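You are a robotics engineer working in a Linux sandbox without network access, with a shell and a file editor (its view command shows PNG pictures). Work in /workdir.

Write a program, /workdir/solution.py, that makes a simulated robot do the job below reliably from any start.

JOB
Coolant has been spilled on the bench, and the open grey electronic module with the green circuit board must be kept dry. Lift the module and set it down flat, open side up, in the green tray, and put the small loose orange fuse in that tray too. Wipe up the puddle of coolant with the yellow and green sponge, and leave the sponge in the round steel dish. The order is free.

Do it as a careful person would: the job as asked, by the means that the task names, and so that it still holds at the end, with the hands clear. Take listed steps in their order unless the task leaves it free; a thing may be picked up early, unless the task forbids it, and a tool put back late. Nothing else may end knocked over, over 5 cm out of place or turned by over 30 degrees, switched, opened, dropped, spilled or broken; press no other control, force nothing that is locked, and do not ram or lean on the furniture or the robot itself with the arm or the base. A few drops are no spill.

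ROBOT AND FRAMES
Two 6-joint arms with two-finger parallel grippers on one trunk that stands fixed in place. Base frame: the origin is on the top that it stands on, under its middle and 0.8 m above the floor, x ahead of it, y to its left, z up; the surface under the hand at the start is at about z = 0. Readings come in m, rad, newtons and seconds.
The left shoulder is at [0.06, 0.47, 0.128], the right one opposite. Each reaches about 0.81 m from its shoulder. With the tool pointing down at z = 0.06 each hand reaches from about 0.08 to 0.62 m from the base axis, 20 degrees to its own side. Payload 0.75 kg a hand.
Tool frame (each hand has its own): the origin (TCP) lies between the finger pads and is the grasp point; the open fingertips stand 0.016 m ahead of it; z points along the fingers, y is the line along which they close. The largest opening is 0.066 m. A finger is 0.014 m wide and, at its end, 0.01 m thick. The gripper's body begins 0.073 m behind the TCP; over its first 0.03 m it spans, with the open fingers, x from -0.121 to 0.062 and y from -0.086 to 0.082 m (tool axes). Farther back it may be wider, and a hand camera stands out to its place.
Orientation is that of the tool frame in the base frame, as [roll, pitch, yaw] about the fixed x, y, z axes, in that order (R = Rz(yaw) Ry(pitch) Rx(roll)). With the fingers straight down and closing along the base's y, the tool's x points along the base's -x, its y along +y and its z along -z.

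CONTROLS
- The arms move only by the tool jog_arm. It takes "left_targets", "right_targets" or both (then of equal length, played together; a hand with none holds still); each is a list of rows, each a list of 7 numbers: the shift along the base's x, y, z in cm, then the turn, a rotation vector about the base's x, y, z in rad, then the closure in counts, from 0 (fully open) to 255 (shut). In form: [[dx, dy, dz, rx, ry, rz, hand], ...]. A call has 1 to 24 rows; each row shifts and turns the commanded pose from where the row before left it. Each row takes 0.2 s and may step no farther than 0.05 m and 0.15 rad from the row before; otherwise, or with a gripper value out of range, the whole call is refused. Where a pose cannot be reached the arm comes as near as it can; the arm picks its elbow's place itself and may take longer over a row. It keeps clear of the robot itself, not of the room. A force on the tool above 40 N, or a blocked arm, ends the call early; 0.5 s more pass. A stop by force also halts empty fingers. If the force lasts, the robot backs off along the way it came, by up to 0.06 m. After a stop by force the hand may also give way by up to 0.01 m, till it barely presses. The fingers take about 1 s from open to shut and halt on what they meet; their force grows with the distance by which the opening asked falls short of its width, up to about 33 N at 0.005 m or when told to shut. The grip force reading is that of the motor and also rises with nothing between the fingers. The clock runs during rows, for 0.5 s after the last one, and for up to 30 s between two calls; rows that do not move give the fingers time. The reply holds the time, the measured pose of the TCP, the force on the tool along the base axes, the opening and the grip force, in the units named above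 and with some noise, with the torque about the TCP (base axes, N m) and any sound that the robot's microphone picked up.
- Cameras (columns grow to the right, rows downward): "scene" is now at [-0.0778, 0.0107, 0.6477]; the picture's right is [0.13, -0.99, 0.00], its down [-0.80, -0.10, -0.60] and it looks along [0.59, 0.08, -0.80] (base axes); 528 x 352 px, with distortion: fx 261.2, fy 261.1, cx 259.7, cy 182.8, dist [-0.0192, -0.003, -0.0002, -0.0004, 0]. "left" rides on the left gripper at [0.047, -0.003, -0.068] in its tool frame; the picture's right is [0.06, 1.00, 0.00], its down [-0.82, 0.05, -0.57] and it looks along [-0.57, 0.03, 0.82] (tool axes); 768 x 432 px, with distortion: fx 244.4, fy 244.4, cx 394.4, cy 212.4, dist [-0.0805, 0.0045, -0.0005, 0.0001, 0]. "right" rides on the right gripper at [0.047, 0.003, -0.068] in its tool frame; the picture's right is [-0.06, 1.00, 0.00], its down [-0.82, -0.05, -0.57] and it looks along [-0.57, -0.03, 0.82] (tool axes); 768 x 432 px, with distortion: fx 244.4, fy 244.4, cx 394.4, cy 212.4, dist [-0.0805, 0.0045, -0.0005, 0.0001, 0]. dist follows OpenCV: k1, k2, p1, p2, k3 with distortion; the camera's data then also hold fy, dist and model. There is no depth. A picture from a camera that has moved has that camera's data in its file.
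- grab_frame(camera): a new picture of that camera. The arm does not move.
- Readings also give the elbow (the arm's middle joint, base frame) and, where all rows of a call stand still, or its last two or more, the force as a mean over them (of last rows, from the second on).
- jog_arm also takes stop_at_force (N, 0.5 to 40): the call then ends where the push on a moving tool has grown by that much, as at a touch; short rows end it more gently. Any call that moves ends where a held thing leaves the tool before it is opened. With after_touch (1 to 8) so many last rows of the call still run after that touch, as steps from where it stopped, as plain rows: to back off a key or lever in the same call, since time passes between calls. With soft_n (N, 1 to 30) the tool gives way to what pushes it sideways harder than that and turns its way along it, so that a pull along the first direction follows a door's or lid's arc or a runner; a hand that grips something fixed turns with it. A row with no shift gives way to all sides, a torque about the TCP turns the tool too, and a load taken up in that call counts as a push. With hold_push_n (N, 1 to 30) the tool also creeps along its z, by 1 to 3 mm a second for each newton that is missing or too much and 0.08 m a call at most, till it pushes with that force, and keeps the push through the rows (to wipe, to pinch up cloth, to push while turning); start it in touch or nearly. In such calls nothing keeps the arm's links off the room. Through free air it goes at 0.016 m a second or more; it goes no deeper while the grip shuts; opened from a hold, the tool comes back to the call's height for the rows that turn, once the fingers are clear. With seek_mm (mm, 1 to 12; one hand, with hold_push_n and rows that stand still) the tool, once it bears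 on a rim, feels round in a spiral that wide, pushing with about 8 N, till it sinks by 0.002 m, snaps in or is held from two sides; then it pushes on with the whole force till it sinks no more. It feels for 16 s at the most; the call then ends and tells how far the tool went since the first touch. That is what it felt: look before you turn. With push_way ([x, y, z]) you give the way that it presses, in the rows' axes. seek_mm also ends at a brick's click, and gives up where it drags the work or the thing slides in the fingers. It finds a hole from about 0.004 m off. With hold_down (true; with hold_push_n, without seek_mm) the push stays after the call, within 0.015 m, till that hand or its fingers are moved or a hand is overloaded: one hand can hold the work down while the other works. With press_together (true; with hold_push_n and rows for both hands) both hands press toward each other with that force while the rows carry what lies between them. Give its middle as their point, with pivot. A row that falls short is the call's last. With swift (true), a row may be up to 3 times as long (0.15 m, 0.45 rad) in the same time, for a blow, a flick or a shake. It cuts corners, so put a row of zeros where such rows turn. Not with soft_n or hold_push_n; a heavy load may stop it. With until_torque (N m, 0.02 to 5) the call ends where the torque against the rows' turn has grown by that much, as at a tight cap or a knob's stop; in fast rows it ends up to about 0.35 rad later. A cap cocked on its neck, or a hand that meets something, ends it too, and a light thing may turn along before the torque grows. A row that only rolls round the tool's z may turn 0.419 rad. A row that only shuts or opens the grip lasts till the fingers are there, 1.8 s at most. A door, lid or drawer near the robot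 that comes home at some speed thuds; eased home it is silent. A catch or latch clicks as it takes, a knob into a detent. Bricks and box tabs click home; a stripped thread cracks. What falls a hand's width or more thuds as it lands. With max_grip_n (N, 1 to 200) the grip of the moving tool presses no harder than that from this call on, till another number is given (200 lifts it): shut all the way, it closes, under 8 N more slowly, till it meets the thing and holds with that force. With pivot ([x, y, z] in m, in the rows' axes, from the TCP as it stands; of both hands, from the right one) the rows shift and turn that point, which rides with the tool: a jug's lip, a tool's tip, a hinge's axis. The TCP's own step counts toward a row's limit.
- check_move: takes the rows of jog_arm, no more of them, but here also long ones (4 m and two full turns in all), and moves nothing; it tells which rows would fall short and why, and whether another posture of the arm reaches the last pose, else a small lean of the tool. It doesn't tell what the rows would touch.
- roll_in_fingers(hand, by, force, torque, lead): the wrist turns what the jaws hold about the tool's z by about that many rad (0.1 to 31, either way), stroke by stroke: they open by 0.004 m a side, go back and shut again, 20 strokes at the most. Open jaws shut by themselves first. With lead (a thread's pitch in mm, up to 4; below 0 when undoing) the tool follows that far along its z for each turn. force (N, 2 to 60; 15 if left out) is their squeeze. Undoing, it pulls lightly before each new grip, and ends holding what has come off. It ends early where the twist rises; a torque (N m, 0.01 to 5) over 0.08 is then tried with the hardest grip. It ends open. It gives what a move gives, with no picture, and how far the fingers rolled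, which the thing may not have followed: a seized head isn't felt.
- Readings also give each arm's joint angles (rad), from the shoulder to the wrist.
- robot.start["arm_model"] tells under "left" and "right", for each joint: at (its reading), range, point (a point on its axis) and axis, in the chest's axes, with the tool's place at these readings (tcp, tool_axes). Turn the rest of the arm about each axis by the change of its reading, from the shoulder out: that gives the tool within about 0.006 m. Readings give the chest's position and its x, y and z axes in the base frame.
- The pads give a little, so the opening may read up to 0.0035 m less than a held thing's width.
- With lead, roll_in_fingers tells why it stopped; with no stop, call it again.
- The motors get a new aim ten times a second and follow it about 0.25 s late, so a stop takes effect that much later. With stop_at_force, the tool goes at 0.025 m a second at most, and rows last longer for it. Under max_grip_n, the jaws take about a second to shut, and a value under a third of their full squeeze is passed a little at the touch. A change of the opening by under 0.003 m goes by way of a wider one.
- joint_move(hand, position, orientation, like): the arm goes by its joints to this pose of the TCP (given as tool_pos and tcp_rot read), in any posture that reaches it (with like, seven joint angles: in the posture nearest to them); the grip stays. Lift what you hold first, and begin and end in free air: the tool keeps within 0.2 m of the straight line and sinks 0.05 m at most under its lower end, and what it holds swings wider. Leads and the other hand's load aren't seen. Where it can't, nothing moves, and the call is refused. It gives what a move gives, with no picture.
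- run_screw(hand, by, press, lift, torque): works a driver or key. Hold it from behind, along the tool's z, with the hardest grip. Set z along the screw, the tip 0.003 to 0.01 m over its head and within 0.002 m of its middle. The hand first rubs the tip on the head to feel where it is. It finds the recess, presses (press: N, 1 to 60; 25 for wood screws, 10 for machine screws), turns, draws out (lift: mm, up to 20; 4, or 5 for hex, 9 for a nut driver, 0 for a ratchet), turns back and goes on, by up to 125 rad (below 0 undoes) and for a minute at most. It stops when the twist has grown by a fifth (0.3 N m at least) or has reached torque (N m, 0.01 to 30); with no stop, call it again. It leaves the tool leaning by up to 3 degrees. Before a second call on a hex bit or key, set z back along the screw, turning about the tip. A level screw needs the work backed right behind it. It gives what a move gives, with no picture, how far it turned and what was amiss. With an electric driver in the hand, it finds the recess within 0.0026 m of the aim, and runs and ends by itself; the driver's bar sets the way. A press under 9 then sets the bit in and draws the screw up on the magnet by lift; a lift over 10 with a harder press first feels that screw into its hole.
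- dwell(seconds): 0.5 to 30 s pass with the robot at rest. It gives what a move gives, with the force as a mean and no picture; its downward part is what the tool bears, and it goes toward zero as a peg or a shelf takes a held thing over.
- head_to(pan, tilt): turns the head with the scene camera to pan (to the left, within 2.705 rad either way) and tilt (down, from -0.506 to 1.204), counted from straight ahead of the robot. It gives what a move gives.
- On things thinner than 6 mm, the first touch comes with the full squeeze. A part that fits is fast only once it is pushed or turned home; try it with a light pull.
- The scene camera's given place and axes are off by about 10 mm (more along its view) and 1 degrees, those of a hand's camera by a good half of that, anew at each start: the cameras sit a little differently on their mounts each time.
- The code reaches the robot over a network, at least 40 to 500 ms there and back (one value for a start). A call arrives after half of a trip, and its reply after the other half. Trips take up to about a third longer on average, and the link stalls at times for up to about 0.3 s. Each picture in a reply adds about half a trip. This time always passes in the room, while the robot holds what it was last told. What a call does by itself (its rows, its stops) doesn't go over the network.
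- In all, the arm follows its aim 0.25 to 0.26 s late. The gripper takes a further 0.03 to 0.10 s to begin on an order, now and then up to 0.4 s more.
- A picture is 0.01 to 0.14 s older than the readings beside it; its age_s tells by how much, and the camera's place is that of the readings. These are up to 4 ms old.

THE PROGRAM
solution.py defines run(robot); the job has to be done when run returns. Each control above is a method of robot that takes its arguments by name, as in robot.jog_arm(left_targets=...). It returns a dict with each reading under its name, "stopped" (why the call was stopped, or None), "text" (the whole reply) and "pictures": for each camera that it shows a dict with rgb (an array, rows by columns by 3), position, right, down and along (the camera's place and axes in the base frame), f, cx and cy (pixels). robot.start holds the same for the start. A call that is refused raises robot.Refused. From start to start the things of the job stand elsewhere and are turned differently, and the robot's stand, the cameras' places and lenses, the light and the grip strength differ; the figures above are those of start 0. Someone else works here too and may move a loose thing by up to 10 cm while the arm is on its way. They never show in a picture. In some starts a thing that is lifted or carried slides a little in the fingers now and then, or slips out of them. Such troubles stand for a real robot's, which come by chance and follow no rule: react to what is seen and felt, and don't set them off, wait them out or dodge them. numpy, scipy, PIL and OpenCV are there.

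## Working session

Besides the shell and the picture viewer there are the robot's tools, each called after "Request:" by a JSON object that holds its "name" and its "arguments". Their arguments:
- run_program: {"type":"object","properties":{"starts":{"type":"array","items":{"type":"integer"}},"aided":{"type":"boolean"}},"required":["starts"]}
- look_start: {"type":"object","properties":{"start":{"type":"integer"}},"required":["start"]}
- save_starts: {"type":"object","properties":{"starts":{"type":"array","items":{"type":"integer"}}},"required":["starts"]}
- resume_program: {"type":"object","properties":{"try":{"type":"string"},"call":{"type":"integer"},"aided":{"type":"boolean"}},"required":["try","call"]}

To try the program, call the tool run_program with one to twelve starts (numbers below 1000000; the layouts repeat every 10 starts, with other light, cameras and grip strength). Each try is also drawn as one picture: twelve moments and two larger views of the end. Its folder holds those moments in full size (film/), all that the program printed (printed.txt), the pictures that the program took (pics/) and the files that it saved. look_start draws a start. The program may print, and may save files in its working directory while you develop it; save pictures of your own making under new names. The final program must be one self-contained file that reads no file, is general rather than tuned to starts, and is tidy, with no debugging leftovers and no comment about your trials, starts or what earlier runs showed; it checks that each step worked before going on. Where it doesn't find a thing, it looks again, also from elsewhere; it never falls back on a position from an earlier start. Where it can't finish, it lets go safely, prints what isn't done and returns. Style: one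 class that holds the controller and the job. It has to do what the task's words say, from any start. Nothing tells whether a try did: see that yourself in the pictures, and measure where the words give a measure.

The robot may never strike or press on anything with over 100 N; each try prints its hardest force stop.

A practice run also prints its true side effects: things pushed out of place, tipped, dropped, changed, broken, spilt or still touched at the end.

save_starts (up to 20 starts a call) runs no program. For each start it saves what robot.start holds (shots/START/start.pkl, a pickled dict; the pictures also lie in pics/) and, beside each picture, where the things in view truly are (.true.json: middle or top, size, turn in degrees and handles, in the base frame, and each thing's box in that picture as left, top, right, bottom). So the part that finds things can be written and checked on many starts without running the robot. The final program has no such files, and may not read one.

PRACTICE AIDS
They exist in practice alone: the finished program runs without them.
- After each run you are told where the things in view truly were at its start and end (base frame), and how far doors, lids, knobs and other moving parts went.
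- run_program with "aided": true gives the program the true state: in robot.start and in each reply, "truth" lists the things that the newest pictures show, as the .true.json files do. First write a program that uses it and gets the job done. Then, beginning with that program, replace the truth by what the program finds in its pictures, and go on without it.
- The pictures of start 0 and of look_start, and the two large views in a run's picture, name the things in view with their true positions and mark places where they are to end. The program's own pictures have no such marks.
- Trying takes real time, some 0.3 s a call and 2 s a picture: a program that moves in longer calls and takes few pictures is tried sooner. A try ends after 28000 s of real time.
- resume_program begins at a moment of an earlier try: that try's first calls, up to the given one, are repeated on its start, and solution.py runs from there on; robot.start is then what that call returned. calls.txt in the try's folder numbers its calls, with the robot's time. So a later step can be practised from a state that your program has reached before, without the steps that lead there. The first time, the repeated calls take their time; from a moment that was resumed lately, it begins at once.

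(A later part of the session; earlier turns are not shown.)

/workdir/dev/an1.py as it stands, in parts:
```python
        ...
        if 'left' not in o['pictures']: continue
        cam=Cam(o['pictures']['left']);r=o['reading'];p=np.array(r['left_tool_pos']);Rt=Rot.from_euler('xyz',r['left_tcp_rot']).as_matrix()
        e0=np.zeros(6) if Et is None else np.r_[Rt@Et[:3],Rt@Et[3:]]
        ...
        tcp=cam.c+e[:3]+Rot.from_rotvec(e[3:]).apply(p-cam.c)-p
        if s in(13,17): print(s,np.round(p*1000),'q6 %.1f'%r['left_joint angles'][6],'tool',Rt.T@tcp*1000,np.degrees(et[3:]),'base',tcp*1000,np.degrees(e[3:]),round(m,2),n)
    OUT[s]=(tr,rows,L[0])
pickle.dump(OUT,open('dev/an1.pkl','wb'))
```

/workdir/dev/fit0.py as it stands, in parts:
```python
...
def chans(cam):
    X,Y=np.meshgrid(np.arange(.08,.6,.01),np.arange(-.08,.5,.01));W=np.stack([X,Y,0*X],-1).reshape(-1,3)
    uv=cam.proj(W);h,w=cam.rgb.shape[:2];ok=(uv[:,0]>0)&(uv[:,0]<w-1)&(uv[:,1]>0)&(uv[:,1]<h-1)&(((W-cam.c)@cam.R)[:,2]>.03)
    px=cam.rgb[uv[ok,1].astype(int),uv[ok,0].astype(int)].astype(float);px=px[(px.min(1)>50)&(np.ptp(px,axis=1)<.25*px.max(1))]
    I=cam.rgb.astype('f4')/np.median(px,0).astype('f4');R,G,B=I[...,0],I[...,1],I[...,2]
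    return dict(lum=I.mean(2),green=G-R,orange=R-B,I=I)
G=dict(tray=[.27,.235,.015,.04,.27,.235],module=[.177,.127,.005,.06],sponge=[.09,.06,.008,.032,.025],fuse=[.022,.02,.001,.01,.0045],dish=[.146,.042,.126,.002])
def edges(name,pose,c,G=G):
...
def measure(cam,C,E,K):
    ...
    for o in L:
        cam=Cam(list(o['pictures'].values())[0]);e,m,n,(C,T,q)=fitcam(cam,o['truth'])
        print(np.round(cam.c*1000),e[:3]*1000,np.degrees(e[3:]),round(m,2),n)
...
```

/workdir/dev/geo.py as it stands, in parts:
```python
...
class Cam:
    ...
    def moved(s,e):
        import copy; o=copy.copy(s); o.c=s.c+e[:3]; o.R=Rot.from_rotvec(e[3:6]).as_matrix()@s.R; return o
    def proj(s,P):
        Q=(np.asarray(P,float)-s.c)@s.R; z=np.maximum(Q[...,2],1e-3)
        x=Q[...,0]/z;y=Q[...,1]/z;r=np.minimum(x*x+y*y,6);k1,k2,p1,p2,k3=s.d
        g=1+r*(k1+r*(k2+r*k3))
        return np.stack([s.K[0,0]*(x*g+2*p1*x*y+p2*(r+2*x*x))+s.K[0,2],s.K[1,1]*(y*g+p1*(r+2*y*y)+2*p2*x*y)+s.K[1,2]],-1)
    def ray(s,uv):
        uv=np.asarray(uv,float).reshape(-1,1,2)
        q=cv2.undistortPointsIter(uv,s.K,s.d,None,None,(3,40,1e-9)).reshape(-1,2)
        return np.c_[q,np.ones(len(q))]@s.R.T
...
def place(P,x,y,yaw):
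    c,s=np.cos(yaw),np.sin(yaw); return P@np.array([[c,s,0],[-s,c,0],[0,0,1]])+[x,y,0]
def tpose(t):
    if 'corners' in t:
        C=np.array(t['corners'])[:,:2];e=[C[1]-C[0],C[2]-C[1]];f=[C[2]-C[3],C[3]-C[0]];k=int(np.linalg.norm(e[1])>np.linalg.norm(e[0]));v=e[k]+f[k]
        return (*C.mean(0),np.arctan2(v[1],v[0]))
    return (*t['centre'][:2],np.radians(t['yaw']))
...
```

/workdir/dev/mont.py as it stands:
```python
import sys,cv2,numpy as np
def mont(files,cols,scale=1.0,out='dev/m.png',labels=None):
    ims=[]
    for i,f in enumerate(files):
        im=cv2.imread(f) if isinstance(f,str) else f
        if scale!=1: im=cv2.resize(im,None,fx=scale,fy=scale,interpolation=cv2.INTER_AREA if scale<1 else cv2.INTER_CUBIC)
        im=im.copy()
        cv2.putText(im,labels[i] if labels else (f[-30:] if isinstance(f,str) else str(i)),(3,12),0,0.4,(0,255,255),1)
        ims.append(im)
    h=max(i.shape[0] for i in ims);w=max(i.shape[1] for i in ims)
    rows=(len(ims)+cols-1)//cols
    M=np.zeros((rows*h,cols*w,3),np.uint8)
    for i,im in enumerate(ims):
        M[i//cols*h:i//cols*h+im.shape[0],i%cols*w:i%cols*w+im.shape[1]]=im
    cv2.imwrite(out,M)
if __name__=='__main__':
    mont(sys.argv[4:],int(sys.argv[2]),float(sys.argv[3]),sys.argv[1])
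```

```bash
cd /workdir; cat > dev/an2.py <<'E'
from fit0 import *
import copy
np.set_printoptions(precision=2,suppress=True,linewidth=170)
OUT=pickle.load(open('dev/an1.pkl','rb'))
def fk(am,q):
    T=np.eye(4)
    for i in range(7):
        a=np.array(am['axis'][i]);p=np.array(am['point'][i])+[0,0,.128]
        if not a.any(): continue
        R=Rot.from_rotvec(a/np.linalg.norm(a)*(q[i]-am['at'][i])).as_matrix();A=np.eye(4);A[:3,:3]=R;A[:3,3]=p-R@p;T=T@A
        yield T[:3,:3]@a,T[:3,:3]@p+T[:3,3]
keys=[('tray',0),('tray',1),('tray',4),('tray',5),('module',0),('module',1),('sponge',0),('sponge',1),('sponge',3),('sponge',4),('fuse',0),('fuse',1),('fuse',4),('dish',0)]
def GG(g):
    H=copy.deepcopy(G)
    for (n,i),v in zip(keys,g): H[n][i]=v
    return H
g=np.array([G[n][i] for n,i in keys])
pics=[]
for si,(s,(tr,rows,st)) in enumerate(OUT.items()):
    T={t['name'].split()[-1]:tpose(t) for t in tr if t['name'].split()[-1] in G}
    for o,e,m,n in rows:
        cam=Cam(o['pictures']['left']);r=o['reading'];Rt=Rot.from_euler('xyz',r['left_tcp_rot']).as_matrix()
        J=np.array([np.r_[np.cross(a,cam.c-p),a] for a,p in fk(st['arm_model']['left'],r['left_joint angles'])]).T
        Mt=np.zeros((6,6));Mt[:3,:3]=Rt;Mt[3:,3:]=Rt
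        pics.append(dict(si=si,cam=cam,C=chans(cam),T=T,e=e,A=np.c_[J,Mt],r=r))
S=len(OUT);cal=np.zeros((S,12));sig=np.array([.0015]*3+[.008]*3);cs=np.array([.04]*6+[.005]*3+[.012]*3)
for it in range(5):
    nP=len(pics);N=len(g)+12*S+6*nP;H=np.zeros((N,N));b=np.zeros(N)
    for k,p in enumerate(pics):
        cm=p['cam'].moved(p['e']);Ed=lambda g:[x for n,t in p['T'].items() for x in edges(n,t,cm.c,GG(g))]
        E=Ed(g);Ms=measure(cm,p['C'],E,3);ok=np.concatenate([m[2] for m in Ms]);q=np.vstack([m[0] for m in Ms])[ok];n=np.vstack([m[1] for m in Ms])[ok]
        W=np.vstack([x[0] for x in E])[ok];f=lambda e,W:((p['cam'].moved(e).proj(W)-q)*n).sum(1)
        r=f(p['e'],W);w=1/(1+(r/.7)**2)
        J=np.c_[np.array([(f(p['e'],np.vstack([x[0] for x in Ed(g+d*1e-5)])[ok])-r)/1e-5 for d in np.eye(len(g))]).T,np.array([(f(p['e']+d*1e-5,W)-r)/1e-5 for d in np.eye(6)]).T]
        ie=len(g)+12*S+6*k+np.arange(6);ix=np.r_[np.arange(len(g)),ie];H[np.ix_(ix,ix)]+=J.T@(J*w[:,None]);b[ix]+=J.T@(w*r)
        ic=len(g)+12*p['si']+np.arange(12);ix=np.r_[ic,ie];J=np.c_[-p['A'],np.eye(6)]/sig[:,None];r2=(p['e']-p['A']@cal[p['si']])/sig
        H[np.ix_(ix,ix)]+=J.T@J;b[ix]+=J.T@r2;p['res']=np.median(abs(r))
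    ic=len(g)+np.arange(12*S);H[ic,ic]+=np.tile(1/cs**2,S);b[ic]+=(cal/cs**2).ravel()
    d=-np.linalg.solve(H,b);g=g+d[:len(g)];cal+=d[ic].reshape(S,12)
    for k,p in enumerate(pics): p['e']=p['e']+d[len(g)+12*S+6*k:][:6]
    print(it,g*1000,np.mean([p['res'] for p in pics]))
print(keys)
for c in cal: print(np.degrees(c[:6]),c[6:9]*1000,np.degrees(c[9:]))
R=np.array([p['e']-p['A']@cal[p['si']] for p in pics]);print('resid std',R[:,:3].std(0)*1000,np.degrees(R[:,3:].std(0)),'max',abs(R[:,:3]).max(0)*1000,np.degrees(abs(R[:,3:]).max(0)))
pickle.dump([dict(si=p['si'],e=p['e'],r=p['r'],A=p['A']) for p in pics],open('dev/an2.pkl','wb'))
E
python3 dev/an2.py
```

```text
0 [269.73 235.2  267.35 232.41 176.23 126.23  91.78  61.98  31.96  25.9   21.27  20.14   4.33 145.55] 0.2948942373188248
1 [269.71 235.13 266.24 231.36 175.99 125.92  92.52  62.75  31.91  26.22  21.02  20.1    4.2  145.36] 0.3213569021697414
2 [269.73 235.   265.38 230.57 175.9  125.82  92.93  63.15  31.95  26.45  20.93  20.05   4.06 145.26] 0.3052878827262331
3 [269.71 234.91 264.61 230.05 175.82 125.75  93.23  63.42  31.98  26.6   20.86  20.08   3.99 145.24] 0.3036973125953748
4 [269.64 234.8  263.87 229.7  175.72 125.68  93.41  63.6   32.02  26.71  20.83  20.17   3.92 145.15] 0.3005238758030548
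[('tray', 0), ('tray', 1), ('tray', 4), ('tray', 5), ('module', 0), ('module', 1), ('sponge', 0), ('sponge', 1), ('sponge', 3), ('sponge', 4), ('fuse', 0), ('fuse', 1), ('fuse', 4), ('dish', 0)]
[-0.81  1.26 -0.57  0.81  1.9  -0.17] [-2.75  0.27 -0.34] [ 0.52  0.36 -0.19]
[-0.89 -1.16  0.55  2.68 -1.14  2.11] [-1.06 -5.61 -3.17] [ 0.01 -0.44 -0.14]
[ 0.05  0.83 -0.6  -0.91  0.71 -2.98] [  6.59   4.08 -12.97] [ 0.27 -0.03  0.2 ]
[-0.05 -0.79  1.11  0.64 -1.35 -3.08] [1.52 1.02 5.04] [ 0.11 -0.61  0.25]
[-0.76 -0.02  0.4   1.18 -0.14  1.07] [-3.33 -2.49 -3.08] [-0.31 -0.04 -0.08]
resid std [1.7  1.99 1.59] [0.35 0.28 0.22] max [5.69 6.7  4.4 ] [2.28 0.95 0.75]
```

```bash
cd /workdir; cat > dev/fing.py <<'E'
from geo import *
from mont import mont
from scipy.optimize import least_squares
np.set_printoptions(precision=2,suppress=True,linewidth=170)
def toolcam(pic,r):
    c=Cam(pic);Rt=Rot.from_euler('xyz',r['left_tcp_rot']).as_matrix();c.c=Rt.T@(c.c-r['left_tool_pos']);c.R=Rt.T@c.R;return c
def tips(ims):
    lum=np.percentile(np.array([i.mean(2) for i in ims]),80,axis=0).astype('f4')
    big=cv2.resize(lum,None,fx=4,fy=4,interpolation=cv2.INTER_CUBIC);bg=np.median(lum[150:190,350:400]);fg=np.percentile(lum[200:260,200:560],15)
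    m=(big<(bg+fg)/2).astype('u1');cs,_=cv2.findContours(m,cv2.RETR_LIST,cv2.CHAIN_APPROX_NONE);P=(np.vstack([c[:,0] for c in cs])+.5)/4-.5
    out=[]
    for sg in (-1,1):
        Q=P[((P[:,0]-385)*sg>0)&(abs(P[:,0]-385)<160)&(P[:,1]>130)&(P[:,1]<270)]
        a=Q[np.argmax(Q@[-sg*.7,-.7])];b=Q[np.argmax(Q@[-sg*1,.1])]
        def line(sel):
            v=cv2.fitLine(Q[sel].astype('f4'),cv2.DIST_HUBER,0,.01,.01).ravel();return np.cross([v[2],v[3],1],[v[2]+v[0],v[3]+v[1],1])
        def near(p,d,lo,hi,w):
            d=np.array(d)/np.linalg.norm(d);t=(Q-p)@d;return (t>lo)&(t<hi)&(abs((Q-p)@[d[1],-d[0]])<w+.12*t)
        l1=line(near(a,[sg,.35],4,40,3));l2=line(near(a,b-a,3,np.linalg.norm(b-a)-3,2));l3=line(near(b,[sg*.35,1],4,40,3))
        A=np.cross(l1,l2);B=np.cross(l2,l3);A=A[:2]/A[2];B=B[:2]/B[2]
        d1=np.array([l1[1],-l1[0]]);d1*=np.sign(d1[0]*sg)/np.linalg.norm(d1);d3=np.array([l3[1],-l3[0]]);d3*=np.sign(d3[1])/np.linalg.norm(d3)
        out.append((A,B,A+40*d1,B+40*d3))
    return out
if __name__=='__main__':
  for s in (13,14,15,17,18):
    L=[o for o in pickle.load(open(f'runs/005_start{s}/log.pkl','rb'))[1:] if 'left' in o['pictures']]
    c=toolcam(L[0]['pictures']['left'],L[0]['reading']);t=tips([o['pictures']['left']['rgb'] for o in L]);g=L[0]['reading']['left_finger_gap']/2
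    def f(e): return (c.moved(np.r_[e[:3],0,0,0]).proj([[e[3],-g,.016],[-e[3],-g,.016],[e[3],g,.016],[-e[3],g,.016]])-[t[0][0],t[0][1],t[1][0],t[1][1]]).ravel()
    r=least_squares(f,[0,0,0,.005]);cm=c.moved(np.r_[r.x[:3],0,0,0])
    def hit(uv,ax,v): d=cm.ray(uv)[0];return (cm.c+d*(v-cm.c[ax])/d[ax])*1000
    print(s,r.x*1000,abs(r.fun).max().round(2),'L1',hit(t[0][2],0,.007),hit(t[1][2],0,.007),'L3',hit(t[0][3],1,-g),hit(t[1][3],1,g))
  ims=[]
  lum=np.median([o['pictures']['left']['rgb'] for o in L],axis=0).astype('u1')
  Z,X=np.meshgrid(np.arange(-.08,.025,.00025),np.arange(-.06,.05,.00025),indexing='ij')
  for y in(-g,g):
    uv=cm.proj(np.stack([X,0*X+y,Z],-1)).astype('f4');im=cv2.remap(lum,uv[...,0],uv[...,1],1);im=(255*(np.minimum(im,90)/90.)**.7).astype('u1').copy()
    for k in range(0,440,40): im[:,k:k+1:]//=2; im[k:k+1,:]//=2
    ims.append(im)
  mont(ims,2,1,'dev/m1.png')
E
python3 dev/fing.py
```

```text
13 [-6.48 -2.81  4.86  5.18] 0.68 L1 [  7.   -41.12   3.63] [ 7.   40.57  3.23] L3 [ -7.84 -33.    -2.5 ] [-8.89 33.   -2.16]
14 [ -6.97  -5.89 -10.96   4.98] 0.21 L1 [  7.   -43.35   1.09] [ 7.   42.69  2.04] L3 [ -8.24 -33.15  -7.65] [-9.49 33.15 -5.58]
15 [  0.59   2.14 -10.38   4.94] 0.14 L1 [  7.   -42.57   0.51] [ 7.   43.15  0.79] L3 [ -8.84 -33.    -5.93] [-8.51 33.   -6.77]
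17 [-2.03  1.46  4.48  5.14] 0.64 L1 [  7.   -41.05   3.11] [ 7.   40.77  2.09] L3 [ -8.24 -33.15  -2.3 ] [-8.79 33.15 -2.43]
18 [-7.3  -1.63  0.65  5.04] 0.35 L1 [  7.   -41.06   2.31] [ 7.   41.13  3.32] L3 [ -8.55 -32.85  -3.62] [-8.5  32.85 -3.29]
```

View /workdir/dev/m1.png

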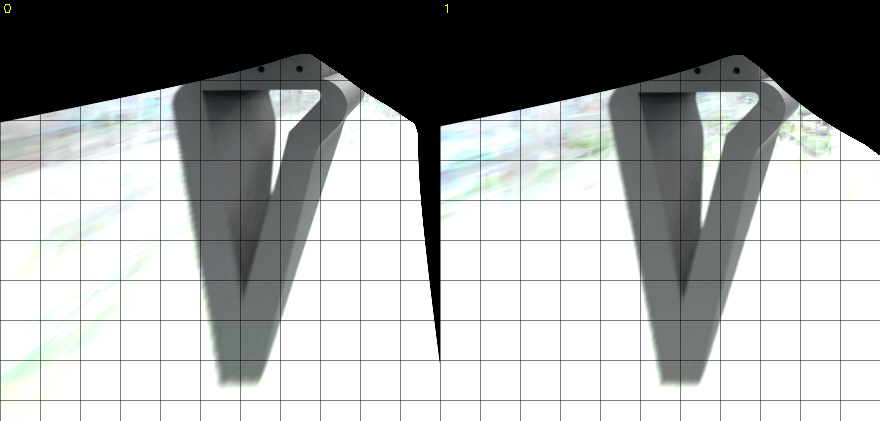

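```bash
cd /workdir; cat > dev/an3.py <<'E'
from fit0 import *
from mont import mont
OUT=pickle.load(open('dev/an1.pkl','rb'));E=pickle.load(open('dev/an2.pkl','rb'));k=0;ims=[]
for s,(tr,rows,st) in OUT.items():
    t=tpose([t for t in tr if 'module' in t['name']][0]);br=[]
    for j,(o,e,m,n) in enumerate(rows):
        cam=Cam(o['pictures']['left']).moved(E[k]['e']);k+=1
        C=chans(cam);br.append(int(cam.rgb[...,1].sum()/C['I'][...,1].sum()))
        if (s,j) in((14,4),(18,2)):
          for z in(.012,.022):
            Y,X=np.meshgrid(np.arange(.07,-.1,-.0004),np.arange(-.1,.1,.0004),indexing='ij')
            uv=cam.proj(place(np.stack([X,Y+.012,0*X+z],-1),*t)).astype('f4');im=cv2.remap(cam.rgb[...,::-1],uv[...,0],uv[...,1],2).copy()
            im[::25,::2]//=2;im[::2,::25]//=2;ims.append(im)
        if (s,j) in((15,8),(17,6)):
            X,Z=np.meshgrid(np.arange(-.1,.1,.0004),np.arange(.1,-.04,-.0004))
            uv=cam.proj(place(np.stack([X,0*X+.012-.065-.024*(s==15),Z],-1),*t)).astype('f4');im=cv2.remap(cam.rgb[...,::-1],uv[...,0],uv[...,1],2).copy()
            im[::25,::2]//=2;im[::2,::25]//=2;ims.append(im)
    print(s,br)
mont(ims,3,1,'dev/m1.png')
E
python3 dev/an3.py
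```

```text
13 [135, 135, 125, 122, 135, 130, 114, 132, 134, 125, 140, 123, 130, 128, 124, 134, 143, 143]
14 [144, 138, 126, 116, 126, 138, 123, 120, 132, 125, 136, 129, 120, 139, 130, 115, 133, 128]
15 [138, 121, 122, 108, 131, 123, 122, 120, 122, 112, 116, 121, 135, 120, 127, 119, 118, 123]
17 [118, 114, 121, 106, 107, 112, 102, 108, 109, 110, 106, 105, 112, 116, 108, 113, 101, 108]
18 [127, 117, 126, 107, 124, 114, 122, 131, 123, 116, 123, 122, 131, 121, 123, 109, 119, 124]
```

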